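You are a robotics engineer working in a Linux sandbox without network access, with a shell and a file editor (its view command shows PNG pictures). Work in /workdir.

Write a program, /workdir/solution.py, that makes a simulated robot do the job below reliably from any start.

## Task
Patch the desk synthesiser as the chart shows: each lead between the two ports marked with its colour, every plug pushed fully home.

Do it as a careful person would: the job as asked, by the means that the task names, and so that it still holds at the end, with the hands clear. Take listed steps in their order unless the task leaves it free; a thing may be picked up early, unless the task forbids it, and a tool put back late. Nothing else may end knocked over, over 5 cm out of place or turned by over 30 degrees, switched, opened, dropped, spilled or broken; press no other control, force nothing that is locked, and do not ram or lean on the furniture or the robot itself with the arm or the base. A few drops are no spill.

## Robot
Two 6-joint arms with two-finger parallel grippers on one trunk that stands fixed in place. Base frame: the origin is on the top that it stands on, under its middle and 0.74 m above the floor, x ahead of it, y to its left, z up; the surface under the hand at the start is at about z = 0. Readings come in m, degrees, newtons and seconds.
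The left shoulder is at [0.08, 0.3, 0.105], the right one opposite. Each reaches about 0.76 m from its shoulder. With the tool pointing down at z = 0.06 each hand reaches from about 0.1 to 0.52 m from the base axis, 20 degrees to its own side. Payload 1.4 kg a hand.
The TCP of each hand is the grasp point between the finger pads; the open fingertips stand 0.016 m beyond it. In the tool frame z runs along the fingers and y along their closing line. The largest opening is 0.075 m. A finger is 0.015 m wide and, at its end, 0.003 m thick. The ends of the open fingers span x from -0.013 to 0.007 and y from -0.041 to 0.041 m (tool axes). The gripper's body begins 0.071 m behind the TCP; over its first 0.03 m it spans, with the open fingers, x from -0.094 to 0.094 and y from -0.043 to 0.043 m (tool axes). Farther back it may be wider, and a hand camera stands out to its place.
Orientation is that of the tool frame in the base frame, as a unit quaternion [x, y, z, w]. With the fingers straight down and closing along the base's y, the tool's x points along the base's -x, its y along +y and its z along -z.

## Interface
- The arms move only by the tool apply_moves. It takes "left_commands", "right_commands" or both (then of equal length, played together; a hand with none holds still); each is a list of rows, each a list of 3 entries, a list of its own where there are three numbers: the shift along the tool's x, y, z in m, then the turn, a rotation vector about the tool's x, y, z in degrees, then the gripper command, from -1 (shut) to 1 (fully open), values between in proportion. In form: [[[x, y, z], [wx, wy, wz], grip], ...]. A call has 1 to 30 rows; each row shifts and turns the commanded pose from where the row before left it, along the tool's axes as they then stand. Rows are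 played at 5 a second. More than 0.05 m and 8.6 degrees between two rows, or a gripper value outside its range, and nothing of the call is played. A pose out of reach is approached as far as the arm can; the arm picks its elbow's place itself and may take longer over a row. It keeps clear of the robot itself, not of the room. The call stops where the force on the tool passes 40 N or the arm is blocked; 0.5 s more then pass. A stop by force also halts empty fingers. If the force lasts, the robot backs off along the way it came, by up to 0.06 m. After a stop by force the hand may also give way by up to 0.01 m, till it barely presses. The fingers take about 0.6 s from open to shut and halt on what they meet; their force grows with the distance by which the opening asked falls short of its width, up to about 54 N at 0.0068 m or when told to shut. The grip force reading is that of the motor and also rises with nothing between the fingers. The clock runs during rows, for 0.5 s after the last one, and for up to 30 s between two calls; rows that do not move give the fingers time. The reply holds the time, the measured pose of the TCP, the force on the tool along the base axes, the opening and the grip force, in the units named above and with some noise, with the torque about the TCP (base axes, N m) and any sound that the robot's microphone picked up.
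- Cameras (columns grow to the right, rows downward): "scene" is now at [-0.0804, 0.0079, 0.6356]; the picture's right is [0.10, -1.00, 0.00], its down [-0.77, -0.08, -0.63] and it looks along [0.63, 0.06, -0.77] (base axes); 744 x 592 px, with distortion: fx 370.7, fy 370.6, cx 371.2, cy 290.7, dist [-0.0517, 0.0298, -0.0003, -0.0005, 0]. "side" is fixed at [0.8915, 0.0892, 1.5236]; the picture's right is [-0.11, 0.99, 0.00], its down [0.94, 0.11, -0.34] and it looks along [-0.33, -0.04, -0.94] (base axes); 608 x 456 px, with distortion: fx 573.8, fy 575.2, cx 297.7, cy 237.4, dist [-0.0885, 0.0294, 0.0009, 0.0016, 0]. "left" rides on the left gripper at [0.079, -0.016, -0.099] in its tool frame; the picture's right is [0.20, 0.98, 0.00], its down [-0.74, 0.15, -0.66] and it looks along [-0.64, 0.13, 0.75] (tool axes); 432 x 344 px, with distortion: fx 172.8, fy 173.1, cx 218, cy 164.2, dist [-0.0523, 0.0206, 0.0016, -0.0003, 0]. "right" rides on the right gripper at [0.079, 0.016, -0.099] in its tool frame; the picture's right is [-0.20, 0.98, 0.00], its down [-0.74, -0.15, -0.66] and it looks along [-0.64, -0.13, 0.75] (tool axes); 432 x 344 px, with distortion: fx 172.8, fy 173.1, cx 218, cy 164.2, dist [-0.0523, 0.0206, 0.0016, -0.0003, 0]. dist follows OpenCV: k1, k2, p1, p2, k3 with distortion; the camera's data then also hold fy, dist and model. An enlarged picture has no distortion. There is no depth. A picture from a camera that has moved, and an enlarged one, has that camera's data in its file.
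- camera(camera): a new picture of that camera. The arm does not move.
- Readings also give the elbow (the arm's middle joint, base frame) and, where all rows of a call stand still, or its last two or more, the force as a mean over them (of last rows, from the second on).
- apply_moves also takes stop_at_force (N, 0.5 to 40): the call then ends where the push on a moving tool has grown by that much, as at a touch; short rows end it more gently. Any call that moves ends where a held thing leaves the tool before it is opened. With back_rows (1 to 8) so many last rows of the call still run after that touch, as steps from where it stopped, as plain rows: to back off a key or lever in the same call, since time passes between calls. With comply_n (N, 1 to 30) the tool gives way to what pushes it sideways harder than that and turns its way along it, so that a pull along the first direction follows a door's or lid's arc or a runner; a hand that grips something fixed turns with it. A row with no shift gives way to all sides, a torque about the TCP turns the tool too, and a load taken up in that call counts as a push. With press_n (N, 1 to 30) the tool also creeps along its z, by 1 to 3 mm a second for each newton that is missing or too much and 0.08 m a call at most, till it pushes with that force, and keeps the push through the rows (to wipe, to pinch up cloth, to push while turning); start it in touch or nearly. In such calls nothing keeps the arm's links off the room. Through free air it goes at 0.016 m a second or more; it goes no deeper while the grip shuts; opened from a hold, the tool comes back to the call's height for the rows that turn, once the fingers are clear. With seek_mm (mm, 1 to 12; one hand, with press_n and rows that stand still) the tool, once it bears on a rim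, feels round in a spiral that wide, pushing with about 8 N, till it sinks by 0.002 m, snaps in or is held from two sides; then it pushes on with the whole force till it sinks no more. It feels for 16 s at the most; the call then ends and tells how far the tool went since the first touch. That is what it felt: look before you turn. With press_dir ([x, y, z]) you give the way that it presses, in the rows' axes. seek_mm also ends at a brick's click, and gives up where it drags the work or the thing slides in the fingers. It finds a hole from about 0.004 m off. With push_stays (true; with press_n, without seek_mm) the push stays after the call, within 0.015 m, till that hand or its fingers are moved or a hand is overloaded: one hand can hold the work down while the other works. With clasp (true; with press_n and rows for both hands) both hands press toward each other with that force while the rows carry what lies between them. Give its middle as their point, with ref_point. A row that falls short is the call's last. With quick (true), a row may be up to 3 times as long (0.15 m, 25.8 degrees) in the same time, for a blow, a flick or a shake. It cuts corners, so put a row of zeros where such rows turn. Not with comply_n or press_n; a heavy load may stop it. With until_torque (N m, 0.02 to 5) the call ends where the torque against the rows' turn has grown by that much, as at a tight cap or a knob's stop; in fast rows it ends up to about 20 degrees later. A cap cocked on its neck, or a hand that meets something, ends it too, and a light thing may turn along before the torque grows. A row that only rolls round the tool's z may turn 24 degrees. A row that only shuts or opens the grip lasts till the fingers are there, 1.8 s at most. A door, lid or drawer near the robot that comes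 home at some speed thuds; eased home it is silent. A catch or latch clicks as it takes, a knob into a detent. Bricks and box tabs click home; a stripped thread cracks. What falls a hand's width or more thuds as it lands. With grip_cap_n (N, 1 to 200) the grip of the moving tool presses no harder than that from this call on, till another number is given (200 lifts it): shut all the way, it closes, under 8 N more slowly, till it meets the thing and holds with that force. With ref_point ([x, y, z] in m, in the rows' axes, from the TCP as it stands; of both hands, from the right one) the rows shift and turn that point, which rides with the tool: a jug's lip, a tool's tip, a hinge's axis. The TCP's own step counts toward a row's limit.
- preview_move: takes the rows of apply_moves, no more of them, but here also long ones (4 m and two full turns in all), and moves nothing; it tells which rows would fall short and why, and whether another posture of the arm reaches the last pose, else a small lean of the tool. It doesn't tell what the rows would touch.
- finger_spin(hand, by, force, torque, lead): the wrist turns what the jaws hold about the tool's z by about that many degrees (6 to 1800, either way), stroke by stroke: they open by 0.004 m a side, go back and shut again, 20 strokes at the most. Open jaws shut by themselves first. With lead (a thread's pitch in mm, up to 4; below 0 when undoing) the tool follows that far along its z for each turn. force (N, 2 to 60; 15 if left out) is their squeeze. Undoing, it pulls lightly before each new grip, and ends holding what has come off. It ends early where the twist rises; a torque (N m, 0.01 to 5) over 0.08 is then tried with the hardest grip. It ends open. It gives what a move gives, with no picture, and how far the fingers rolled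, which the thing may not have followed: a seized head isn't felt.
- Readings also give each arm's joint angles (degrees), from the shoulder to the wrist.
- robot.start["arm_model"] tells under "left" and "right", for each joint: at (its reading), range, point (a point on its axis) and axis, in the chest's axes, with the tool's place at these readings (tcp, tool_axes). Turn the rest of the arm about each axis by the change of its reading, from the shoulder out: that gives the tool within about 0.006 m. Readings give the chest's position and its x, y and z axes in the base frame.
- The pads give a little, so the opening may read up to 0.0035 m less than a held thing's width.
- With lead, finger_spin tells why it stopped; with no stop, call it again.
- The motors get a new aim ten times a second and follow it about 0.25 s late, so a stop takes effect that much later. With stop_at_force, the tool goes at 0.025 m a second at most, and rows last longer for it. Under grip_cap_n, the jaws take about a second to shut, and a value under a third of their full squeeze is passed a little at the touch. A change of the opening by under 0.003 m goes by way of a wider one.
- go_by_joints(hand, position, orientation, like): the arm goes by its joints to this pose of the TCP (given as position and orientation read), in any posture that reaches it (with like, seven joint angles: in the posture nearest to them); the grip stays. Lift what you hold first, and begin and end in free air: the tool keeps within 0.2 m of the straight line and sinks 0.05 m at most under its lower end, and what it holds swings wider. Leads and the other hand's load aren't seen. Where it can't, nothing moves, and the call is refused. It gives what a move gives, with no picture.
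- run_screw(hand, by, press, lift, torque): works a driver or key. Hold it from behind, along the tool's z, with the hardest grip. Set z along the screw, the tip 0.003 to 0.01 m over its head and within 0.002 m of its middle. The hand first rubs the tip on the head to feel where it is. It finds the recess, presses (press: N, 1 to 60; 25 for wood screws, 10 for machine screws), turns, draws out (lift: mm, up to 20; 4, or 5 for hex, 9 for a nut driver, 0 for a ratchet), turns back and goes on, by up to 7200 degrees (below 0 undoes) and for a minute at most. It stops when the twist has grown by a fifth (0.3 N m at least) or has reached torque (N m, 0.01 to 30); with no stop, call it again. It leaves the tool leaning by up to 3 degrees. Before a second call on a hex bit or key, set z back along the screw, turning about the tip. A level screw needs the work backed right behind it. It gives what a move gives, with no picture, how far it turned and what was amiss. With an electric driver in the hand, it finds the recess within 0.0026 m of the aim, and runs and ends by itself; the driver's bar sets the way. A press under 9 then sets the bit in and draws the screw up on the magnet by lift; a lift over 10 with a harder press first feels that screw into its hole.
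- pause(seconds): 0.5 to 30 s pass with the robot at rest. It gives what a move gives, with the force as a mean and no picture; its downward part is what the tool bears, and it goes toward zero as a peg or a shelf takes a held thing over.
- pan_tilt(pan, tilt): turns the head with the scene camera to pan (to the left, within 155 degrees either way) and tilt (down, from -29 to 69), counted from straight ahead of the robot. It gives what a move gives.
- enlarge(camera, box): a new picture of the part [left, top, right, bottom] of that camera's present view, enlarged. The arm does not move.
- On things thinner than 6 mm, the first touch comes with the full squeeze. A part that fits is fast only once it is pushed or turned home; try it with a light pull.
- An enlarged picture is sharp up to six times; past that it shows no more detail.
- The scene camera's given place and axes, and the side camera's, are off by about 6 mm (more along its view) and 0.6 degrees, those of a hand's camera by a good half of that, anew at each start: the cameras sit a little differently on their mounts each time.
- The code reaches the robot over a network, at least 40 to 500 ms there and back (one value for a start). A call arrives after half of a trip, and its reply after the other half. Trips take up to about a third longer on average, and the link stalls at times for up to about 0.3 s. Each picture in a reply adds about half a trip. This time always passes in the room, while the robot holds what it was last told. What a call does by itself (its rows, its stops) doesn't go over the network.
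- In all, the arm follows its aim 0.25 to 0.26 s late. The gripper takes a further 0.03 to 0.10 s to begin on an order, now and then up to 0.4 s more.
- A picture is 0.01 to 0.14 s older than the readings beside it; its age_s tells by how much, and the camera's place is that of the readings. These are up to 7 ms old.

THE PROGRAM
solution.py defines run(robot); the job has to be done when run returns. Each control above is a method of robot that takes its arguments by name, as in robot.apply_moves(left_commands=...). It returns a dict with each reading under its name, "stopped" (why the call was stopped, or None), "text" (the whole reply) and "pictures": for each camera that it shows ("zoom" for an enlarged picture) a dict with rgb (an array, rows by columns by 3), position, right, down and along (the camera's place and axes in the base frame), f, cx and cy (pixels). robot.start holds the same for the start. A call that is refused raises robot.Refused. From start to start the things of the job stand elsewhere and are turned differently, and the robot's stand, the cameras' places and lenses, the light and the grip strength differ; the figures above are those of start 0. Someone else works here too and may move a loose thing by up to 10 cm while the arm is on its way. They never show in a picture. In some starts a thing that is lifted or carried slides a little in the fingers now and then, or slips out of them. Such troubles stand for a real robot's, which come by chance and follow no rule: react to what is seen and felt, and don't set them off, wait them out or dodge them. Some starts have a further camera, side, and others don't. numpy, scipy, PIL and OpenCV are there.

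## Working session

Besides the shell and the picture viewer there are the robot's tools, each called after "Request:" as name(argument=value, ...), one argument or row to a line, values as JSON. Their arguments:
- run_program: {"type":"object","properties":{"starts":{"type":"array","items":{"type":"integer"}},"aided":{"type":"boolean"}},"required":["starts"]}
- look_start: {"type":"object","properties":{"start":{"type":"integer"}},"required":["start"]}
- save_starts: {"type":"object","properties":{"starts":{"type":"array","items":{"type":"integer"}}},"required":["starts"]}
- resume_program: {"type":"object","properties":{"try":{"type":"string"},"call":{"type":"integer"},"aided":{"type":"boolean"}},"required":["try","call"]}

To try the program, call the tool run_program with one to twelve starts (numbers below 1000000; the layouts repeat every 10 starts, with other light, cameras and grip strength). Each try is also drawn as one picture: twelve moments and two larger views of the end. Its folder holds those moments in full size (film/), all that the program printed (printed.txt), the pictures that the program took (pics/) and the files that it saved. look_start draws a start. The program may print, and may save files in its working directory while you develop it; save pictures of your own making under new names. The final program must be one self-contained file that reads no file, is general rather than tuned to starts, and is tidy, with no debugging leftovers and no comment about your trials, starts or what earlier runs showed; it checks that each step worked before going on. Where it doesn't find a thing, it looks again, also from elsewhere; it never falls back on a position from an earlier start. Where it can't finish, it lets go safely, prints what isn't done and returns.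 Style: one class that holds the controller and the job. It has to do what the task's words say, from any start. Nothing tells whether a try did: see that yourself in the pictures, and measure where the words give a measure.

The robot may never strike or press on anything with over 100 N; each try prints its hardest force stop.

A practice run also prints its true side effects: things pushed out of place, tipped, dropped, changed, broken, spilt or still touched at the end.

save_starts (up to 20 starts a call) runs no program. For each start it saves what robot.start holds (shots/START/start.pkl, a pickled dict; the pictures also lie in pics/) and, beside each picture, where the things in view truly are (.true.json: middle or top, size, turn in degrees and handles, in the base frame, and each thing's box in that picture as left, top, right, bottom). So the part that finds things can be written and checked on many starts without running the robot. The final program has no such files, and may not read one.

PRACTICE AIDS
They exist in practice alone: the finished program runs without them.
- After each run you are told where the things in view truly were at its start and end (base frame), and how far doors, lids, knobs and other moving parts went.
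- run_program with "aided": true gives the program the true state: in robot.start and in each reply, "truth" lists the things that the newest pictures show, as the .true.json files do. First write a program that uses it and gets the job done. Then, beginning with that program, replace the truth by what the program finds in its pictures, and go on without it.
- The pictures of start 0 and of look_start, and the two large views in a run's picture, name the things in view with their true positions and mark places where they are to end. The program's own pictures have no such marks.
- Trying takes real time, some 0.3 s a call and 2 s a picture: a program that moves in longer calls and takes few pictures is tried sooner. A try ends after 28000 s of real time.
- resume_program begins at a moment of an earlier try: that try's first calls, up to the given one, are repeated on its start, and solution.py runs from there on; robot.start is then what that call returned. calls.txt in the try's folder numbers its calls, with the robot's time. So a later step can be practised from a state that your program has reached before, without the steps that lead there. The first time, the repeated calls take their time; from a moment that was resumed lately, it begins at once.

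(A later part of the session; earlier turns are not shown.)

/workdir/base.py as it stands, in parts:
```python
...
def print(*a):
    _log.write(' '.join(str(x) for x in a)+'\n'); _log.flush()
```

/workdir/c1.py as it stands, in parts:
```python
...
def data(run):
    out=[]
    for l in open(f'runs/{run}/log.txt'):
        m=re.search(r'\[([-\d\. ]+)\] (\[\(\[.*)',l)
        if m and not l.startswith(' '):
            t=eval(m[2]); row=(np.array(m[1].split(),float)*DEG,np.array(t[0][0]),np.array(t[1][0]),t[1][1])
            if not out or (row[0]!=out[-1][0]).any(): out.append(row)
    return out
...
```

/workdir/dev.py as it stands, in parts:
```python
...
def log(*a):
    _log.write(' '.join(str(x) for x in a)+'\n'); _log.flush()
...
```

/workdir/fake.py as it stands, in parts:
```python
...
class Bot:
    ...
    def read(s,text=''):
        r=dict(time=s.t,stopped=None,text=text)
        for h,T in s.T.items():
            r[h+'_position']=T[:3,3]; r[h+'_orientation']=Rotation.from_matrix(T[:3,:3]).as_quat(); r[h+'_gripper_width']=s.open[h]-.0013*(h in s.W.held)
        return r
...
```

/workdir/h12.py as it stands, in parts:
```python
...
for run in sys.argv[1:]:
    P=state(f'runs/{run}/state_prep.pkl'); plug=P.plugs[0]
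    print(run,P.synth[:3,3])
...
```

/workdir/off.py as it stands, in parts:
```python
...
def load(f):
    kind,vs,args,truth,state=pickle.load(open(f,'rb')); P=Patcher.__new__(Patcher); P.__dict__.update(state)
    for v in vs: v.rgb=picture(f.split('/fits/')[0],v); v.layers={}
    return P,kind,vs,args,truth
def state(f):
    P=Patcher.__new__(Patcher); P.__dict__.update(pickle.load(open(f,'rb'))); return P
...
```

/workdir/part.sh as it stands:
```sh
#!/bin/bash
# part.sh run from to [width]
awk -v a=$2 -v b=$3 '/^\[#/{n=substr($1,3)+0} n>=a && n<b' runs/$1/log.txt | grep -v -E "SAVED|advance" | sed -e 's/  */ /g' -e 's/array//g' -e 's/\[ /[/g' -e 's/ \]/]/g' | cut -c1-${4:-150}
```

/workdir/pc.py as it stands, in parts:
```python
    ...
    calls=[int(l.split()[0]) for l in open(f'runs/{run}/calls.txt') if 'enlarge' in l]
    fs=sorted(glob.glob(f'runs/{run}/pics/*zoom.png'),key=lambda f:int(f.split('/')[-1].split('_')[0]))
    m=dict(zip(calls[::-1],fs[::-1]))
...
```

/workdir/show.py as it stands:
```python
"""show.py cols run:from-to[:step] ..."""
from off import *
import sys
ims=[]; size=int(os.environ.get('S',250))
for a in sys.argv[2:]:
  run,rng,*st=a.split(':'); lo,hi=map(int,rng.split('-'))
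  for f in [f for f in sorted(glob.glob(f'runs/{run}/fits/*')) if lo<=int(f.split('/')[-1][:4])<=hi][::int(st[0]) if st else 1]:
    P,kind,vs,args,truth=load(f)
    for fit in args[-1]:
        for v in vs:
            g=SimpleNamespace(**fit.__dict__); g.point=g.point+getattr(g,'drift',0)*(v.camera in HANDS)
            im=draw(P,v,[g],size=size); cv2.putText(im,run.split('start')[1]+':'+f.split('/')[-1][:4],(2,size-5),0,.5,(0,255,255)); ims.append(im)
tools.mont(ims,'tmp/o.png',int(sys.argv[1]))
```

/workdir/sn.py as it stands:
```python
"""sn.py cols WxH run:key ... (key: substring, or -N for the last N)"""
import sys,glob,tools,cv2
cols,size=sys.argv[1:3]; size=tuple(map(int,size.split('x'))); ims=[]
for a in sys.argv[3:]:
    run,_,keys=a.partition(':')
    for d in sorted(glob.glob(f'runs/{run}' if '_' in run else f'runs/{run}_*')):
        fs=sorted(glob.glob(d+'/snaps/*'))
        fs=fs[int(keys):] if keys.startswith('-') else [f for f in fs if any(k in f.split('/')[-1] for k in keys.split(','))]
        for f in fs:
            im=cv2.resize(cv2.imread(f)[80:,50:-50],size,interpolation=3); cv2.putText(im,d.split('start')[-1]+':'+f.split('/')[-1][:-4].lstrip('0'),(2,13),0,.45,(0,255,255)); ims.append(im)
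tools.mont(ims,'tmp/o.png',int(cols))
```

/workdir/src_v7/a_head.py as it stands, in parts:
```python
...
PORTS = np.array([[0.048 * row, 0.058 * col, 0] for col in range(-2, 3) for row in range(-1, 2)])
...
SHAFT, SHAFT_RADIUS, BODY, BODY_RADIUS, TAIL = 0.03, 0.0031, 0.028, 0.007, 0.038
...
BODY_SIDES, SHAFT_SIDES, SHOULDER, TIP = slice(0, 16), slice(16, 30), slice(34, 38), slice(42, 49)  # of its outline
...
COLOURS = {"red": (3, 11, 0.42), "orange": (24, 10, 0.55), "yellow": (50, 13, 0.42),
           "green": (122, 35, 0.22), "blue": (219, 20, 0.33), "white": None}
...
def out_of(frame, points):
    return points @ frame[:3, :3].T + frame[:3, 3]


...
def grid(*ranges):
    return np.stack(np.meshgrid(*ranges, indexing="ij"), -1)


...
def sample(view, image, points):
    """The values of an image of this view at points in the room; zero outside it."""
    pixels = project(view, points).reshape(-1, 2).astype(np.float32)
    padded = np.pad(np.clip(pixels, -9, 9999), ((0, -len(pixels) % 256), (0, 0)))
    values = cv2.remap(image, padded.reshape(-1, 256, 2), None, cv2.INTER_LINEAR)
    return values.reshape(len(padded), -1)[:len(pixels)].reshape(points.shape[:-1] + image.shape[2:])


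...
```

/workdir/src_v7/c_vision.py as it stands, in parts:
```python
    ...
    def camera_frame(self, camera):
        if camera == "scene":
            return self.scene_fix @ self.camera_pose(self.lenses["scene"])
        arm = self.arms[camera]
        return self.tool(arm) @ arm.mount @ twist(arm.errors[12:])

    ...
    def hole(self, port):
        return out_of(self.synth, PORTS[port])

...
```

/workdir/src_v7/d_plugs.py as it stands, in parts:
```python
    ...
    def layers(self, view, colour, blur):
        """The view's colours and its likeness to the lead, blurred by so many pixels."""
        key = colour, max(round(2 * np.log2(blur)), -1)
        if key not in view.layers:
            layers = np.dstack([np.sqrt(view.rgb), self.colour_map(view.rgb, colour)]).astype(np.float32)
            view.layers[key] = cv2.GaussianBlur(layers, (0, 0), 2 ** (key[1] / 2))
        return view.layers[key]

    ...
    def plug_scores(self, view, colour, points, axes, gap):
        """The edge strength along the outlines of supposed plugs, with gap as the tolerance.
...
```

```bash
cd /workdir && cat > g2.py <<'E'
from off import *
G=pickle.load(open('tmp/gauges.pkl','rb'))
P=state('runs/036_start50/state_prep.pkl')
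def new(v,col,port):
    tries=grid([0],np.arange(-4,5)*0.0004,np.arange(-0.002,SHAFT-0.005,0.00025)).reshape(-1,3)
    tries[:,1]*=1
    s=P.plug_scores(v,col,P.hole(port)+tries,-Z,0.0007)
    s=np.delete(s,np.r_[SHAFT_SIDES,TIP],1).mean(1)
    b=tries[s.argmax()]
    fill=sample(v,P.layers(v,col,1),P.hole(port)+b+np.linspace(0.004,0.028,9)[:,None]*Z)[:,3].mean()
    return b[2]*1000,s.max(),b[1]*1000,fill
R=[]
for run,n,synth,v,col,port,home,h,sc,tr,k in G:
    P.synth=synth; v=SimpleNamespace(**v.__dict__); v.rgb=v.rgb.astype('f4')/255; v.layers={}
    if min(v.rgb.shape[:2])<50: continue
    R.append((run,n,col,port,home,h,sc,*np.round(new(v,col,port),2),k,tr[0][0][2] if tr else None))
for r in sorted(R,key=lambda r:r[8])[:28]: print(*r)
print('home h', np.percentile([r[7] for r in R if r[4] and r[8]>.3],[0,1,5,50,95,99,100]), np.percentile([r[5] for r in R if r[4] and r[8]>.3],[0,1,5,50,95,99,100]))
print([r for r in R if abs(r[5]-r[7])>1.2 and r[8]>.3])
E
python3 g2.py | sed 's/np.float64//g'
```

```text
032_start20 671 red 6 True 21.0 0.0 24.0 0.0 0.8 0.0 0 0.058
032_start21 138 blue 3 False -2.0 0.0 -2.0 0.0 -1.6 0.0 1 0.063
032_start25 119 blue 3 False -2.0 0.0 -2.0 0.0 -1.6 0.0 0 0.063
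036_start58 996 white 14 False 24.8 0.04 24.75 0.04 -1.2 0.6 0 0.237
036_start59 116 blue 3 False 11.5 0.11 15.25 0.12 -0.8 0.57 24 0.072
036_start53 1569 orange 2 True 0.0 0.11 0.25 0.14 -0.8 0.11 7 None
036_start59 209 blue 3 False 9.2 0.18 9.25 0.18 0.0 0.62 27 0.07
035_start33 1269 blue 10 True 0.0 0.18 2.5 0.21 0.4 0.58 4 0.059
032_start22 1062 blue 10 True -0.5 0.21 -1.25 0.24 -1.2 0.95 7 0.059
032_start25 184 blue 3 False 13.2 0.26 12.75 0.27 0.4 1.0 21 0.071
035_start45 1154 yellow 8 True 0.0 0.23 -0.5 0.27 -0.4 0.56 3 0.059
036_start59 252 blue 10 True -0.8 0.26 -0.5 0.28 0.4 0.77 24 0.059
035_start35 1188 white 7 True -1.0 0.28 -1.0 0.29 0.4 0.42 4 0.059
036_start59 1063 white 0 False 11.5 0.3 11.5 0.3 0.0 0.55 9 0.071
032_start22 1063 blue 13 True -0.5 0.28 -0.5 0.31 -0.4 0.7 3 0.059
036_start59 669 yellow 9 True -0.2 0.31 -0.25 0.31 0.0 0.71 14 0.059
036_start59 1190 white 14 True -0.5 0.29 -0.75 0.31 -0.4 0.48 6 0.059
035_start40 1158 blue 10 True -0.2 0.29 -0.25 0.32 0.4 0.91 7 0.059
036_start53 133 blue 3 False 11.5 0.32 11.5 0.32 0.0 1.0 26 0.071
036_start59 468 green 3 True -0.2 0.33 -0.25 0.33 0.0 0.93 23 0.059
032_start20 114 blue 3 False 12.5 0.33 12.5 0.34 0.4 0.96 22 0.072
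032_start29 1075 white 7 True 0.3 0.34 0.25 0.34 0.0 0.6 8 0.059
035_start45 955 white 7 True 0.3 0.34 0.0 0.34 -0.4 0.66 11 0.059
036_start51 113 blue 3 False 11.2 0.34 11.25 0.34 0.0 1.0 26 0.071
035_start33 113 blue 3 False 12.0 0.33 11.75 0.35 0.4 1.0 19 0.071
035_start37 1018 white 7 True -0.8 0.35 -0.75 0.35 0.4 0.52 6 0.059
036_start55 985 white 7 True -0.5 0.35 -0.5 0.35 0.0 0.52 7 0.059
036_start57 922 white 7 True -1.0 0.35 -1.0 0.35 0.0 0.12 6 0.059
home h [-2.    -1.    -0.75  -0.25   0.5    1.245  4.5  ] [-2.    -1.    -0.8   -0.2    0.5    1.294 16.8  ]
[('035_start40', 1160, 'white', 7, True, -1.0, 0.4, (0.5), (0.41), (-0.4), (0.94), np.int64(9), 0.059), ('036_start56', 1283, 'white', 14, True, 16.8, 0.38, (4.5), (0.43), (-1.6), (0.75), np.int64(2), 0.059), ('036_start58', 1208, 'white', 11, False, 0.0, 0.3, (14.25), (0.35), (0.8), (0.35), np.int64(2), 0.073)]
```

```bash
cd /workdir && cat > g3.py <<'E'
from off import *
import collections,re
G=pickle.load(open('tmp/gauges.pkl','rb'))
P=state('runs/036_start50/state_prep.pkl')
D=collections.defaultdict(lambda: collections.defaultdict(list))
for run,n,synth,v,col,port,home,h,sc,tr,k in G:
    if k<5: continue
    P.synth=synth; v=SimpleNamespace(**v.__dict__); v.rgb=v.rgb.astype('f4')/255
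    D[run][col].append(np.median(sample(v,v.rgb,(P.hole(port)+grid([0],[-.004,0,.004],h/1000+np.linspace(0.004,0.02,5))).reshape(-1,3)),0))
out=[]
for run in D:
    Q=state(f'runs/{run}/state_prep.pkl')
    f=sorted(glob.glob(f'runs/{run}/pics/*zoom.png'),key=lambda f:int(f.split('/')[-1].split('_')[0]))[1]; j=json.load(open(f[:-4]+'.json'))
    v=SimpleNamespace(frame=Q.camera_frame('scene'),rgb=cv2.imread(f)[...,::-1].astype('f4')/255,f=j['f'],centre=np.array([j['cx'],j['cy']]))
    pan=sample(v,v.rgb,out_of(Q.mat,PORTS+0.018*Y)).mean(0); mat=np.median(sample(v,v.rgb,out_of(Q.mat,grid([.14],np.linspace(-.1,.1,9),[-.046]).reshape(-1,3))),0)
    s=''
    L=open(f'runs/{run}/log.txt').read()
    for c in COLOURS:
        if D[run][c]:
            hsv=cv2.cvtColor(np.median(D[run][c],0).astype('f4')[None,None],cv2.COLOR_RGB2HSV)[0,0]
            b=[float(x) for x in re.findall(r'ray \d+ '+c+r' .* sc (\S+) \S+',L)][:2]
            s+=' %s %3.0f %.2f %.2f b%.2f'%(c[0],(hsv[0]+20)%360-20,hsv[1],hsv[2],max(b+[0]))
    out.append((mat[0]/mat[2],'%s pan %.2f %.2f %.2f mat %.2f %.2f %.2f|%s'%(run[-2:],pan[0]/pan[1],pan[1],pan[2]/pan[1],mat[0]/mat[1],mat[1],mat[2]/mat[1],s)))
for o in sorted(out): print(o[1].replace(' 0.',' .').replace('b0.','b.'))
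E
python3 g3.py
```

```text
21 pan .92 .89 1.04 mat .88 .56 1.11| y  53 .65 .61 b.72 g 140 .43 .40 b.65 b 221 .61 .52 b.59
24 pan 1.00 .82 1.00 mat .94 .49 1.07| r   2 .60 .45 b.62 y  48 .67 .59 b.76 g 130 .40 .34 b.44 b 221 .56 .44 b.66 w 123 .01 .60 b.62
34 pan 1.00 .81 1.01 mat .95 .50 1.08| y  47 .67 .69 b.77 b 223 .55 .48 b.66
45 pan 1.01 .82 1.02 mat .96 .51 1.09| r   2 .59 .45 b.70 o  23 .70 .61 b.69 y  44 .68 .56 b.66 g 134 .39 .33 b.66 b 223 .53 .40 b.62 w 261 .02 .53 b.77
35 pan 1.02 .90 1.01 mat .95 .56 1.08| r   2 .59 .52 b.68 y  45 .68 .63 b.57 g 131 .38 .40 b.63 b 222 .53 .45 b.70 w 229 .02 .69 b.83
26 pan 1.01 .96 1.00 mat .96 .60 1.07| r   2 .58 .50 b.66 o  27 .69 .67 b.76 y  44 .68 .64 b.76 g 129 .35 .38 b.71 b 222 .54 .45 b.66 w 311 .01 .64 b.88
27 pan 1.04 .82 1.03 mat .99 .51 1.09| r   2 .61 .48 b.68 o  25 .70 .61 b.76 y  42 .69 .61 b.73 g 129 .37 .36 b.77 b 221 .54 .43 b.65 w 322 .04 .62 b.88
29 pan 1.01 .88 .99 mat .96 .54 1.05| r   1 .61 .48 b.65 y  46 .68 .62 b.72 g 127 .38 .35 b.51 b 220 .54 .42 b.65 w  20 .10 .62 b.74
55 pan 1.01 .78 .99 mat .96 .49 1.05| r   3 .62 .43 b.71 y  44 .70 .54 b.75 g 130 .41 .32 b.68 b 222 .55 .37 b.61 w  12 .05 .55 b.67
36 pan 1.02 .93 1.01 mat .99 .58 1.08| r   3 .61 .55 b.66 o  21 .71 .65 b.76 y  44 .69 .71 b.79 g 125 .35 .42 b.65 b 223 .53 .51 b.65
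28 pan 1.00 .86 .97 mat .95 .52 1.03| r   1 .59 .47 b.67 y  48 .70 .62 b.81 g 127 .39 .36 b.55 b 220 .55 .45 b.69 w  73 .02 .63 b.75
38 pan 1.01 .98 .98 mat .96 .62 1.03| r   3 .60 .54 b.65 y  45 .71 .69 b.79 g 122 .37 .41 b.61 b 222 .51 .49 b.67 w  49 .35 .69 b.76
68 pan 1.02 .88 .98 mat .98 .56 1.04| r   4 .60 .51 b.69 o  22 .74 .61 b.70 y  45 .70 .67 b.71 g 120 .34 .38 b.50 b 223 .52 .46 b.65 w  16 .10 .62 b.85
41 pan 1.03 .87 .97 mat .97 .54 1.03| g 123 .37 .39 b.54 b 219 .53 .45 b.68
31 pan 1.05 .87 .98 mat .98 .54 1.03| r   3 .63 .50 b.67 o  26 .69 .53 b.75 y  44 .71 .63 b.72 g 123 .35 .35 b.50 b 223 .49 .42 b.68 w  26 .07 .65 b.68
56 pan 1.01 .85 .95 mat .96 .52 1.01| r   5 .65 .54 b.71 o  29 .73 .64 b.77 y  46 .72 .67 b.76 g 122 .39 .39 b.61 b 214 .50 .41 b.67 w  45 .12 .70 b.84
57 pan 1.04 .80 .97 mat .98 .49 1.03| r   4 .64 .44 b.66 o  24 .72 .48 b.76 y  43 .72 .57 b.76 g 123 .35 .33 b.70 b 223 .53 .40 b.68 w  26 .34 .53 b.80
61 pan 1.05 .75 .99 mat 1.00 .45 1.04| r   2 .65 .43 b.67 o  24 .78 .75 b.78 y  44 .73 .56 b.61 g 124 .35 .31 b.51 b 224 .50 .37 b.64 w  18 .04 .58 b.79
52 pan 1.05 .87 .97 mat .99 .54 1.03| r   4 .64 .49 b.68 y  44 .72 .63 b.79 g 121 .36 .35 b.54 b 224 .52 .43 b.69 w  25 .08 .66 b.69
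40 pan 1.02 .89 .96 mat .98 .56 1.01| r   2 .62 .51 b.69 o  26 .71 .60 b.73 y  45 .72 .64 b.71 g 120 .36 .37 b.52 b 221 .49 .42 b.65 w  46 .07 .64 b.85
54 pan 1.04 .81 .97 mat .99 .50 1.02| r   3 .64 .50 b.68 y  44 .72 .64 b.79 g 120 .35 .35 b.60 b 221 .51 .42 b.67
23 pan 1.05 .83 .97 mat .99 .51 1.02| r   2 .61 .48 b.68 y  43 .71 .63 b.77 g 115 .36 .35 b.72 b 223 .49 .41 b.69 w  31 .08 .67 b.23
30 pan 1.03 .83 .95 mat .98 .51 .99| r   5 .64 .47 b.70 y  44 .73 .61 b.80 g 118 .38 .34 b.49 b 221 .47 .39 b.72 w  41 .10 .60 b.87
33 pan 1.05 .82 .93 mat .98 .51 .98| r   4 .64 .43 b.67 y  44 .71 .57 b.68 g 113 .39 .32 b.42 b 224 .46 .36 b.64 w  39 .15 .60 b.25
53 pan 1.05 .83 .94 mat 1.00 .51 1.00| r   5 .66 .50 b.70 o  23 .76 .59 b.74 y  43 .74 .65 b.73 g 114 .37 .35 b.61 b 221 .47 .40 b.64 w  40 .14 .64 b.84
51 pan 1.02 .96 .94 mat .99 .61 .98| r   5 .63 .60 b.67 o  24 .73 .72 b.73 y  46 .73 .77 b.66 g 116 .39 .43 b.49 b 221 .45 .42 b.69 w  34 .14 .83 b.68
37 pan 1.07 .80 .94 mat 1.02 .48 1.00| r   5 .66 .47 b.70 y  42 .75 .60 b.74 g 113 .38 .33 b.73 b 222 .48 .37 b.67 w  23 .43 .54 b.80
32 pan 1.08 .84 .95 mat 1.03 .52 1.01| r   4 .64 .50 b.70 y  42 .73 .63 b.67 g 113 .36 .35 b.46 b 224 .48 .40 b.69 w  25 .10 .63 b.78
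50 pan 1.08 .75 .94 mat 1.04 .44 1.00| r   4 .67 .44 b.70 o  22 .75 .54 b.80 y  42 .75 .59 b.76 g 115 .36 .30 b.45 b 221 .47 .35 b.69 w  19 .28 .61 b.77
22 pan 1.08 .82 .94 mat 1.04 .50 1.00| r   5 .66 .50 b.71 o  24 .73 .61 b.73 y  43 .73 .64 b.67 g 113 .36 .34 b.46 b 223 .51 .42 b.67 w  21 .11 .67 b.74
20 pan 1.04 .96 .95 mat 1.04 .60 1.00| y  43 .73 .79 b.68 g 110 .37 .43 b.46 b 223 .45 .50 b.69
25 pan 1.25 .09 .98 mat nan .00 nan| b 225 .48 .31 b.64
58 pan 1.08 .78 .91 mat 1.03 .47 .95| r   6 .67 .44 b.71 y  42 .74 .56 b.64 g 112 .39 .32 b.45 b 222 .48 .36 b.62
59 pan 1.17 .81 .87 mat 1.12 .49 .91| r   6 .73 .50 b.70 o  21 .80 .58 b.66 y  39 .80 .67 b.62 g  97 .42 .32 b.35 b 224 .35 .34 b.60 w  31 .26 .66 b.24/workdir/g3.py:23: RuntimeWarning: invalid value encountered in scalar divide
  out.append((mat[0]/mat[2],'%s pan %.2f %.2f %.2f mat %.2f %.2f %.2f|%s'%(run[-2:],pan[0]/pan[1],pan[1],pan[2]/pan[1],mat[0]/mat[1],mat[1],mat[2]/mat[1],s)))
```

```bash
cd /workdir && head -12 runs/036_start59/log.txt | cut -c1-120; cat > g4.py <<'E'
from off import *
import re
for run in sorted(glob.glob('runs/036_*'))+['runs/032_start21','runs/032_start26']:
    Q=state(f'{run}/state_prep.pkl')
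    calls=[int(l.split()[0]) for l in open(f'{run}/calls.txt') if 'enlarge' in l]
    fs=sorted(glob.glob(f'{run}/pics/*zoom.png'),key=lambda f:int(f.split('/')[-1].split('_')[0]))
    m=dict(zip(calls[::-1],fs[::-1]))
    def pale(n,frame):
        j=json.load(open(m[n][:-4]+'.json'))
        v=SimpleNamespace(frame=frame,rgb=cv2.imread(m[n])[...,::-1].astype('f4')/255,f=j['f'],centre=np.array([j['cx'],j['cy']]))
        p=sample(v,v.rgb,out_of(Q.mat,PORTS+0.018*Y))
        a=p[p.min(1)>0.6*p.max()].mean(0) ; return a/a.mean(), a.mean()
    regs={}
    for l in open(run+'/log.txt'):
        if 'study_chart' in l: break
        if l.startswith('      reg'): regs[int(l.split()[1])]=int(l.split()[2])
    ns=[n for n,k in regs.items() if k>=10]
    s='%s sc %s'%(run[-2:],pale(ns[0],Q.camera_frame('scene'))[0].round(2)); ns=ns[1:]
    for a in Q.arms.values():
        r=[pale(n,f) for n,(q,f) in zip(ns,a.sightings[:7])]; ns=ns[7:]
        s+=' | %s ±%.3f lum %.2f-%.2f'%(np.mean([x[0] for x in r],0).round(2),np.std([x[0] for x in r],0).max(),min(x[1] for x in r),max(x[1] for x in r))
    print(s)
E
python3 g4.py
```

```text
      reg 4 15 [6.3 0.2 1.3]
        travel 5 left [  0. -12.  82.  70.   0.   0.] span 0.000 open 0.0048
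        travel 6 right [  0. -12.  82.  70.   0.   0.] span 0.000 open 0.0037
[#6 t8 r15] calibrate left
        travel 7 left [   8.   26.  117.  -55.  -74. -106.] span 0.000 open 0.0048
      reg 8 30 [ -0.8 -10.2  -5.8]
      reg 8 30 [-0. -0.  0.]
        travel 9 left [  4.   2. 116. -10. -80. 107.] span 0.000 open 0.0048
      reg 10 33 [-1.  -2.5 -0. ]
      reg 10 33 [-0. -0. -0.]
        travel 11 left [  3.  53.  42.  77. -76. -42.] span 0.000 open 0.0048
      reg 12 31 [-0.2  1.1  1.1]
50 sc [1.07 0.99 0.93] | [1.   1.01 0.99] ±0.003 lum 0.74-0.78 | [1.05 1.   0.95] ±0.001 lum 0.69-0.78
51 sc [1.03 1.01 0.95] | [1.06 1.01 0.93] ±0.002 lum 0.79-0.87 | [1.03 1.01 0.96] ±0.014 lum 0.81-0.99
52 sc [1.04 0.99 0.97] | [0.99 1.01 1.01] ±0.002 lum 0.81-0.89 | [0.96 1.02 1.02] ±0.001 lum 0.70-0.82
53 sc [1.05 1.   0.94] | [1.04 1.01 0.95] ±0.005 lum 0.89-0.96 | [1.04 1.01 0.95] ±0.003 lum 0.76-0.87
54 sc [1.04 1.   0.96] | [1.03 1.   0.97] ±0.003 lum 0.76-0.84 | [1.07 0.99 0.94] ±0.001 lum 0.78-0.84
55 sc [1.01 1.   0.99] | [1.04 1.   0.95] ±0.004 lum 0.74-0.87 | [1. 1. 1.] ±0.002 lum 0.75-0.83
56 sc [1.03 1.01 0.96] | [1.05 1.   0.95] ±0.004 lum 0.89-0.94 | [1.02 1.   0.98] ±0.001 lum 0.79-0.91
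57 sc [1.03 1.   0.97] | [1.06 1.   0.95] ±0.002 lum 0.70-0.83 | [1.07 1.   0.93] ±0.002 lum 0.69-0.85
58 sc [1.08 1.   0.91] | [1.08 1.   0.92] ±0.001 lum 0.78-0.85 | [1.11 0.99 0.9 ] ±0.002 lum 0.68-0.76
59 sc [1.16 0.99 0.86] | [1.07 1.01 0.91] ±0.003 lum 0.73-0.79 | [1.04 1.01 0.95] ±0.003 lum 0.74-0.80
61 sc [1.04 0.99 0.98] | [1.06 0.99 0.95] ±0.002 lum 0.64-0.74 | [1.08 0.99 0.92] ±0.002 lum 0.78-0.83
68 sc [1.02 1.   0.98] | [1.04 0.99 0.96] ±0.002 lum 0.87-0.93 | [1.03 1.   0.97] ±0.004 lum 0.83-0.95
21 sc [0.93 1.01 1.05] | [1.06 1.01 0.93] ±0.001 lum 0.85-0.92 | [1.02 1.   0.98] ±0.008 lum 0.90-1.00
26 sc [1.01 1.   1.  ] | [1.01 0.99 1.  ] ±0.003 lum 0.89-0.98 | [0.98 1.   1.01] ±0.001 lum 0.75-0.91
```

```bash
cd /workdir && ./part.sh 036_start58 800 892 190 | grep -v -E "steer|reg |ray" | cut -c1-175 | head -60
```

```text
[#811 t866 r2085] survey white
 plan white@[0.4222 0.5385 0.007] ax [0.95 -0.3 -0.] port None goal 7 -> left slant 53 angle 0 cost 3.7
 plan white@[0.4222 0.5385 0.007] ax [0.95 -0.3 -0.] port None goal 7 -> left slant 53 angle 0 cost 3.7
 plan white@[0.4076 0.4929 0.007] ax [0.95 -0.3 -0.] port None goal 7 -> left slant 56 angle 20 cost 8.6
[#816 t866 r2095] take white@[0.4222 0.5385 0.007] ax [0.95 -0.3 -0.] port None
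 plan white@[0.4222 0.5385 0.007] ax [0.95 -0.3 -0.] port None goal 7 -> left slant 53 angle 0 cost 3.7
 travel 817 left [54. 21. 97. 48. -37. -112.] span 0.000 open 0.0264
 refit [818, 819] c [0.4184 0.5398 0.007] ax [0.95 -0.3 -0.] tilt 90 dr [-1. 1.8 1.] sc 0.61 0.72 [([0.418, 0.537, 0.007], 90)]
 plan white@[0.4222 0.5386 0.007] ax [0.95 -0.3 -0.] port None goal 7 -> left slant 53 angle 0 cost 3.7
 glide 820 l z 35 lag [0.3 0.8 0.1 -0.4 -0.7 -0.] F [-0.1, -0.3, 1.9] free
 fingers 825 (0,) 0.0126 59.9
[#825 t880 r2107] lift left
 glide 826 l z 61 lag [0. -1.1 -0.2 0. 0.1 -0.3] F [0.5, 0.5, -1.7] held
[#826 t882 r2111] hang left [0.385 0.0371 0.25]
[#830 t902 r2152] catch right white@[0.4076 0.4929 0.007] ax [0.95 -0.3 -0.] port None [0.385 0.0371 0.25]
 travel 831 right [12. 6. 57. 86. 59. -63.] span 0.000 open 0.07
 seek [833, 834] True [-15. -33. 1.] [0. 0. -1.] [([0.376, 0.003, 0.253], 2)]
 glide 835 r z 272 lag [-0.2 1.6 -1.4 0.6 0.4 -0.1] F [2.1, -0.9, 2.2] free
 hanging [836, 837] c [0.3799 -0.0028 0.2537] ax [0.01 -0.05 -1.] tilt 3 dr [-0.7 -1.3 -0.5] sc 0.79 0.72 [([0.381, -0.004, 0.253], 3)] off [15. 39. -4.]
 hanging [839, 840] c [0.3861 0.0165 0.2481] ax [0.02 -0.07 -1.] tilt 4 dr [2.8 2.5 2.4] sc 0.56 0.41 [([0.395, 0.013, 0.251], 3)] off [25. 59. -7.]
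 hanging [842, 843] c [0.3942 0.0145 0.2527] ax [0.05 -0.01 -1.] tilt 3 dr [-2.4 3.9 -1.7] sc 0.77 0.72 [([0.396, 0.01, 0.252], 4)] off [27. 56. -6.]
 glide 844 r z 264 lag [0. 1.4 -2. 0.3 0.5 0.3] F [-4.0, -2.4, -3.5] free
 hanging [847, 848] c [0.3891 0.0306 0.2452] ax [0.03 -0.02 -1.] tilt 2 dr [-2. -0.3 -1.7] sc 0.11 0.61 [([0.386, 0.004, 0.252], 2)] off [-7. 13. -7.]
 hanging [850, 851] c [0.3935 0.0408 0.2561] ax [0.01 -0.03 -1.] tilt 2 dr [-3.3 0.1 -3.4] sc 0.12 0.60 [([0.388, -0.002, 0.252], 3)] off [-4. 24. 2.]
 hanging [853, 854] c [0.3951 0.0466 0.2427] ax [-0.07 -0.03 -1.] tilt 4 dr [-1.3 -0.3 -1.2] sc 0.07 0.57 [([0.39, 0.003, 0.252], 3)] off [1. 29. -9.]
 hanging [856, 857] c [0.3942 0.0463 0.2426] ax [-0.04 -0.03 -1.] tilt 3 dr [-1.2 -0.1 -0.7] sc 0.08 0.56 [([0.389, 0.004, 0.252], 2)] off [-0. 29. -8.]
 glide 858 r z 253 lag [0.1 1.1 -2.1 0.4 0.3 0.6] F [-1.5, -2.4, -0.2] free
 hanging [861, 862] c [0.3967 0.0597 0.2416] ax [-0.08 -0.03 -1.] tilt 5 dr [1.6 0.1 1.9] sc 0.06 0.48 [([0.392, 0.029, 0.251], 2)] off [4. 12. 3.]
 hanging [864, 865] c [0.4005 0.0777 0.2388] ax [-0.1 -0.03 -0.99] tilt 6 dr [1.8 0.2 2.1] sc 0.06 0.50 [([0.393, 0.028, 0.251], 3)] off [9. 29. 0.]
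 hanging [867, 868] c [0.4025 0.0881 0.2368] ax [-0.09 -0.04 -1.] tilt 6 dr [1. 0.2 1.8] sc 0.06 0.58 [([0.393, 0.03, 0.251], 3)] off [10. 40. -2.]
 hanging [870, 871] c [0.4023 0.0879 0.2368] ax [-0.08 -0.04 -1.] tilt 5 dr [1. 0.3 1.8] sc 0.08 0.58 [([0.393, 0.03, 0.251], 3)] off [9. 39. -2.]
 glide 872 r z 251 lag [0.1 1.4 -2.6 0.7 0.1 0.4] F [-3.9, -3.0, -3.3] free
 hanging [875, 876] None
 hanging [878, 879] None
 hanging [881, 882] None
 glide 884 r z 249 lag [-0.2 -0.8 0.3 0.4 1.1 0.2] F [5.8, 2.5, 3.7] free
[#884 t977 r2337] SETBACK the hanging white plug does not keep still
[#885 t977 r2338] let_go right
 fingers 886 (np.float64(0.0453),) 0.0453 0.0
 travel 887 right [0. -12. 82. 70. 0. 0.] span 0.000 open 0.0453
[#888 t983 r2352] hang left [0.385 0.0371 0.25]
[#888 t983 r2352] catch right white@[0.403 0.0878 0.2346] ax [-0.08 -0.04 -1.] port None [0.385 0.0371 0.25]
 travel 889 right [12. 6. 57. 86. 59. -63.] span 0.000 open 0.0703
 seek [891, 892] True [3. -24. -5.] [0. 0. -1.] [([0.39, 0.012, 0.25], 2)]
 glide 893 r z 263 lag [0.3 0.4 -0.5 -0.3 0.1 0.8] F [-5.9, -1.5, -5.0] free
 hanging [894, 895] c [0.3923 0.0142 0.2486] ax [0.03 -0.02 -1.] tilt 2 dr [-0.8 0.1 0.7] sc 0.80 0.76 [([0.39, 0.011, 0.25], 2)] off [3. 50. 1.]
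 glide 896 r z 263 lag [0.2 1.4 -1.9 0.5 0.3 0.2] F [2.9, -0.9, 1.2] free
 hanging [899, 900] c [0.3899 0.0144 0.2505] ax [0.03 -0.01 -1.] tilt 2 dr [-0.5 0.6 -0.7] sc 0.19 0.77 [([0.39, 0.011, 0.25], 2)] off [-2. -2. 2.]
 fingers 901 (0,) 0.0125 60.1
 fit [903] c [0.3908 0.0142 0.2498] ax [-0.02 -0.01 -1.] tilt 1 dr [0. -0.1 0.] sc 0.46 0.75 [([0.392, 0.008, 0.25], 2)]
 held [-0.7 -0. 7.] slant 57.9 skew 1.1 q [30. 16. 53. 71. 48. -41.]
```

```bash
cd /workdir && S=300 python3 show.py 6 036_start58:843-854 036_start58:900-900 036_start52:800-820 036_start68:820-866:2 && for a in "52 793 853" "68 814 868" "59 917 973" "54 884 914"; do set -- $a; echo == $1; ./part.sh 036_start$1 $2 $3 190 | grep -E "hanging|seek|fingers" | sed -e 's/ ax [^]]*\]//' -e 's/ dr [^]]*\]//' | cut -c1-120 | head -16; done
```

```text
== 52
 seek [796, 797] False [-84. -6. -22.] [0.4 0.26 -0.88] [([0.407, -0.015, 0.247], 34)]
 seek [800, 801] False [-63. 36. -38.] [-0.4 0.34 -0.85] [([0.407, -0.015, 0.247], 34)]
 seek [804, 805] True [-111. -29. 5.] [0.28 -0.25 -0.93] [([0.407, -0.015, 0.247], 34)]
 hanging [807, 808] c [0.2875 -0.0364 0.2631] tilt 19 sc 0.18 0.60 [([0.407, -0.015, 0.247], 34)] off [9. 34. -1.]
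 hanging [810, 811] c [0.2797 -0.0477 0.2589] tilt 18 sc 0.26 0.58 [([0.407, -0.015, 0.247], 34)] off [7. 22. 1.]
 hanging [813, 814] c [0.279 -0.0476 0.2594] tilt 17 sc 0.26 0.54 [([0.407, -0.015, 0.247], 34)] off [7. 22. 1.]
 hanging [817, 818] c [0.2808 -0.0314 0.2551] tilt 16 sc 0.09 0.63 [([0.407, -0.015, 0.247], 34)] off [5. 12. -6.]
 hanging [820, 821] c [0.2827 -0.0262 0.2552] tilt 18 sc 0.22 0.62 [([0.407, -0.015, 0.247], 34)] off [7. 17. -8.]
 hanging [824, 825] c [0.2937 -0.0075 0.2441] tilt 16 sc 0.13 0.57 [([0.407, -0.015, 0.247], 34)] off [7. 15. -14.]
 hanging [827, 828] c [0.2938 0.0102 0.2385] tilt 20 sc 0.17 0.73 [([0.407, -0.015, 0.247], 34)] off [8. 33. -18.]
 hanging [830, 831] None
 hanging [833, 834] c [0.2942 0.0116 0.2395] tilt 22 sc 0.21 0.70 [([0.407, -0.015, 0.247], 34)] off [6. 34. -18.]
 hanging [838, 839] None
 hanging [841, 842] None
 hanging [844, 845] None
 hanging [847, 848] None
== 68
 seek [817, 818] True [3. -39. -5.] [0. 0. -1.] [([0.378, -0.006, 0.253], 3)]
 hanging [820, 821] c [0.4003 0.0112 0.2506] tilt 4 sc 0.77 0.71 [([0.399, 0.011, 0.251], 4)] off [13. 63. 1.]
 hanging [823, 824] c [0.388 0.0129 0.249] tilt 2 sc 0.77 0.77 [([0.386, 0.014, 0.251], 2)] off [3. 64. 1.]
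 hanging [826, 827] c [0.3897 0.0079 0.2506] tilt 2 sc 0.77 0.77 [([0.39, 0.009, 0.251], 2)] off [2. 59. 1.]
 hanging [829, 830] c [0.389 0.0075 0.2506] tilt 2 sc 0.77 0.78 [([0.389, 0.009, 0.25], 2)] off [1. 58. 0.]
 hanging [834, 835] c [0.3898 0.0011 0.2512] tilt 3 sc 0.35 0.75 [([0.39, 0.002, 0.251], 3)] off [1. -7. -0.]
 hanging [837, 838] c [0.3771 0.0177 0.2473] tilt 6 sc 0.21 0.40 [([0.392, 0.001, 0.251], 3)] off [-9. 8. -2.]
 hanging [840, 841] c [0.3805 0.0366 0.2511] tilt 6 sc 0.13 0.51 [([0.39, 0.005, 0.25], 3)] off [-8. 26. -2.]
 hanging [843, 844] c [0.391 0.0372 0.2425] tilt 4 sc 0.15 0.58 [([0.39, 0.004, 0.25], 3)] off [4. 26. -9.]
 hanging [848, 849] c [0.3901 0.0233 0.2456] tilt 3 sc 0.45 0.67 [([0.392, 0.013, 0.25], 5)] off [2. -17. 8.]
 hanging [851, 852] c [0.3901 0.023 0.246] tilt 2 sc 0.40 0.65 [([0.393, 0.019, 0.249], 3)] off [2. -17. 8.]
 hanging [855, 856] c [0.3969 0.0393 0.2563] tilt 2 sc 0.22 0.63 [([0.391, 0.001, 0.25], 4)] off [3. 14. 14.]
 hanging [858, 859] c [0.3982 0.0468 0.2553] tilt 2 sc 0.17 0.60 [([0.391, 0.004, 0.25], 3)] off [4. 22. 12.]
 hanging [861, 862] c [0.3986 0.0468 0.2551] tilt 1 sc 0.16 0.61 [([0.39, 0.005, 0.25], 3)] off [4. 22. 11.]
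 hanging [865, 866] c [0.3969 0.0451 0.2561] tilt 2 sc 0.44 0.61 [([0.392, 0.012, 0.249], 3)] off [-3. -4. -2.]
 fingers 867 (0,) 0.0031 60.0
== 59
 seek [920, 921] False [-101. -20. 7.] [0.41 -0.02 -0.91] [([0.391, -0.014, 0.257], 3)]
 seek [924, 925] False [-62. -20. -33.] [-0.14 0.03 -0.99] [([0.388, -0.016, 0.256], 2)]
 seek [928, 929] True [-105. -15. 7.] [-0.15 0.26 -0.95] [([0.388, -0.016, 0.256], 2)]
 hanging [931, 932] None
 hanging [934, 935] None
 hanging [937, 938] None
 hanging [940, 941] None
 hanging [943, 944] None
 hanging [946, 947] None
 hanging [949, 950] None
 hanging [952, 953] None
 hanging [955, 956] None
 hanging [958, 959] None
 hanging [961, 962] None
 hanging [964, 965] None
 hanging [967, 968] None
== 54
 seek [887, 888] True [17. -27. -10.] [-0.39 -0.39 -0.83] [([0.391, -0.006, 0.244], 42)]
 hanging [890, 891] c [0.4033 -0.0055 0.2423] tilt 40 sc 0.76 0.62 [([0.391, -0.006, 0.244], 42)] off [-3. 45. -2.]
 hanging [894, 895] c [0.4055 0.0071 0.2437] tilt 41 sc 0.65 0.71 [([0.394, 0.005, 0.243], 41)] off [1. 9. -3.]
 hanging [897, 898] c [0.4079 0.0011 0.2446] tilt 40 sc 0.41 0.73 [([0.395, 0.0, 0.243], 41)] off [2. 3. -3.]
 hanging [900, 901] c [0.4077 0.0012 0.2449] tilt 41 sc 0.42 0.74 [([0.395, 0.0, 0.244], 41)] off [1. 3. -3.]
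 hanging [904, 905] c [0.4165 0.0014 0.2451] tilt 41 sc 0.37 0.74 [([0.406, 0.002, 0.244], 42)] off [5. -8. 4.]
 hanging [908, 909] c [0.4304 0.0032 0.2455] tilt 40 sc 0.42 0.70 [([0.411, -0.001, 0.245], 43)] off [9. -3. -4.]
 hanging [911, 912] c [0.4252 -0.0002 0.2441] tilt 42 sc 0.40 0.70 [([0.414, 0.0, 0.245], 41)] off [4. -6. -6.]
 fingers 913 (0,) 0.0186 47.8
[#913 t1034 r2442] SETBACK the white plug is not between the fingers
```

View /workdir/tmp/o.png

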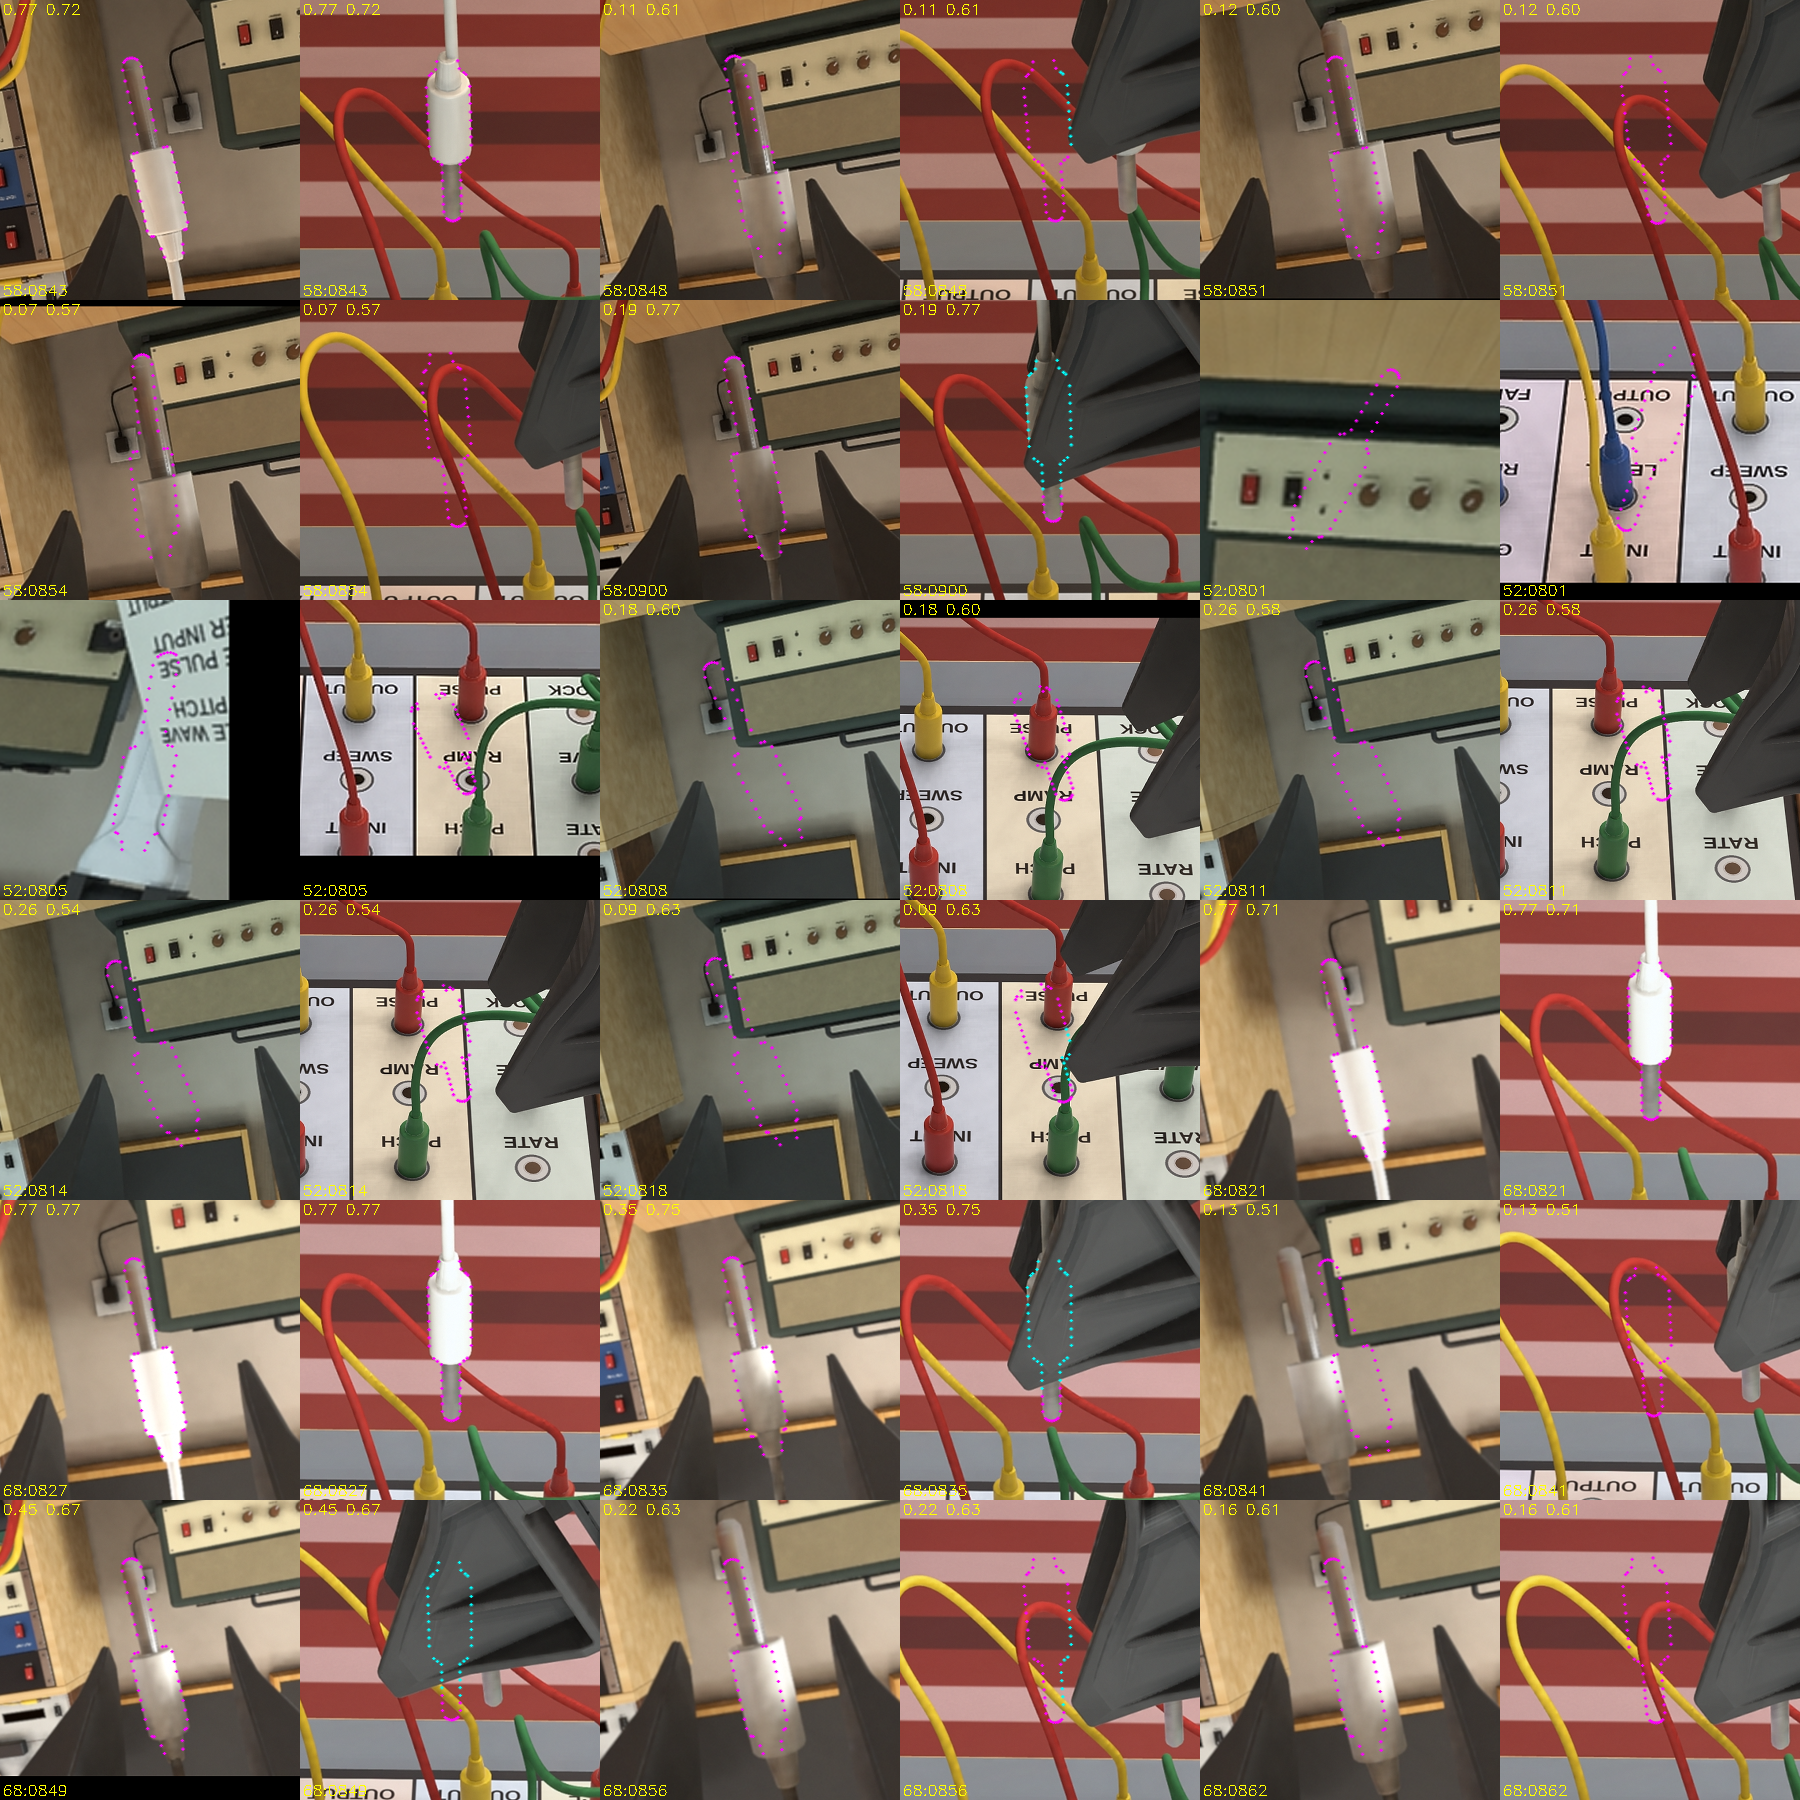

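```bash
cd /workdir && ls runs/036_start55/snaps | tail -9 | tr '\n' ' '; ls runs/036_start59/snaps | tail -12 | tr '\n' ' '; python3 sn.py 4 470x374 036_start55:1119,1136 036_start59:1245,1246,1253,1270 036_start52:793 036_start54:884 036_start57:1272,1447 036_start68:1478,650
```

```text
1176_setback.jpg 1179_let_go.jpg 1196_setback.jpg 1199_let_go.jpg 1202_setback.jpg 1204_let_go.jpg 1221_let_go.jpg 1223_let_go.jpg 1257_setback.jpg 1270_setback.jpg 1273_let_go.jpg 1290_setback.jpg 1293_let_go.jpg 1310_setback.jpg 1313_let_go.jpg 1330_setback.jpg 1333_let_go.jpg 1349_enter.jpg 1371_let_go.jpg 1447_setback.jpg 1450_let_go.jpg 
```

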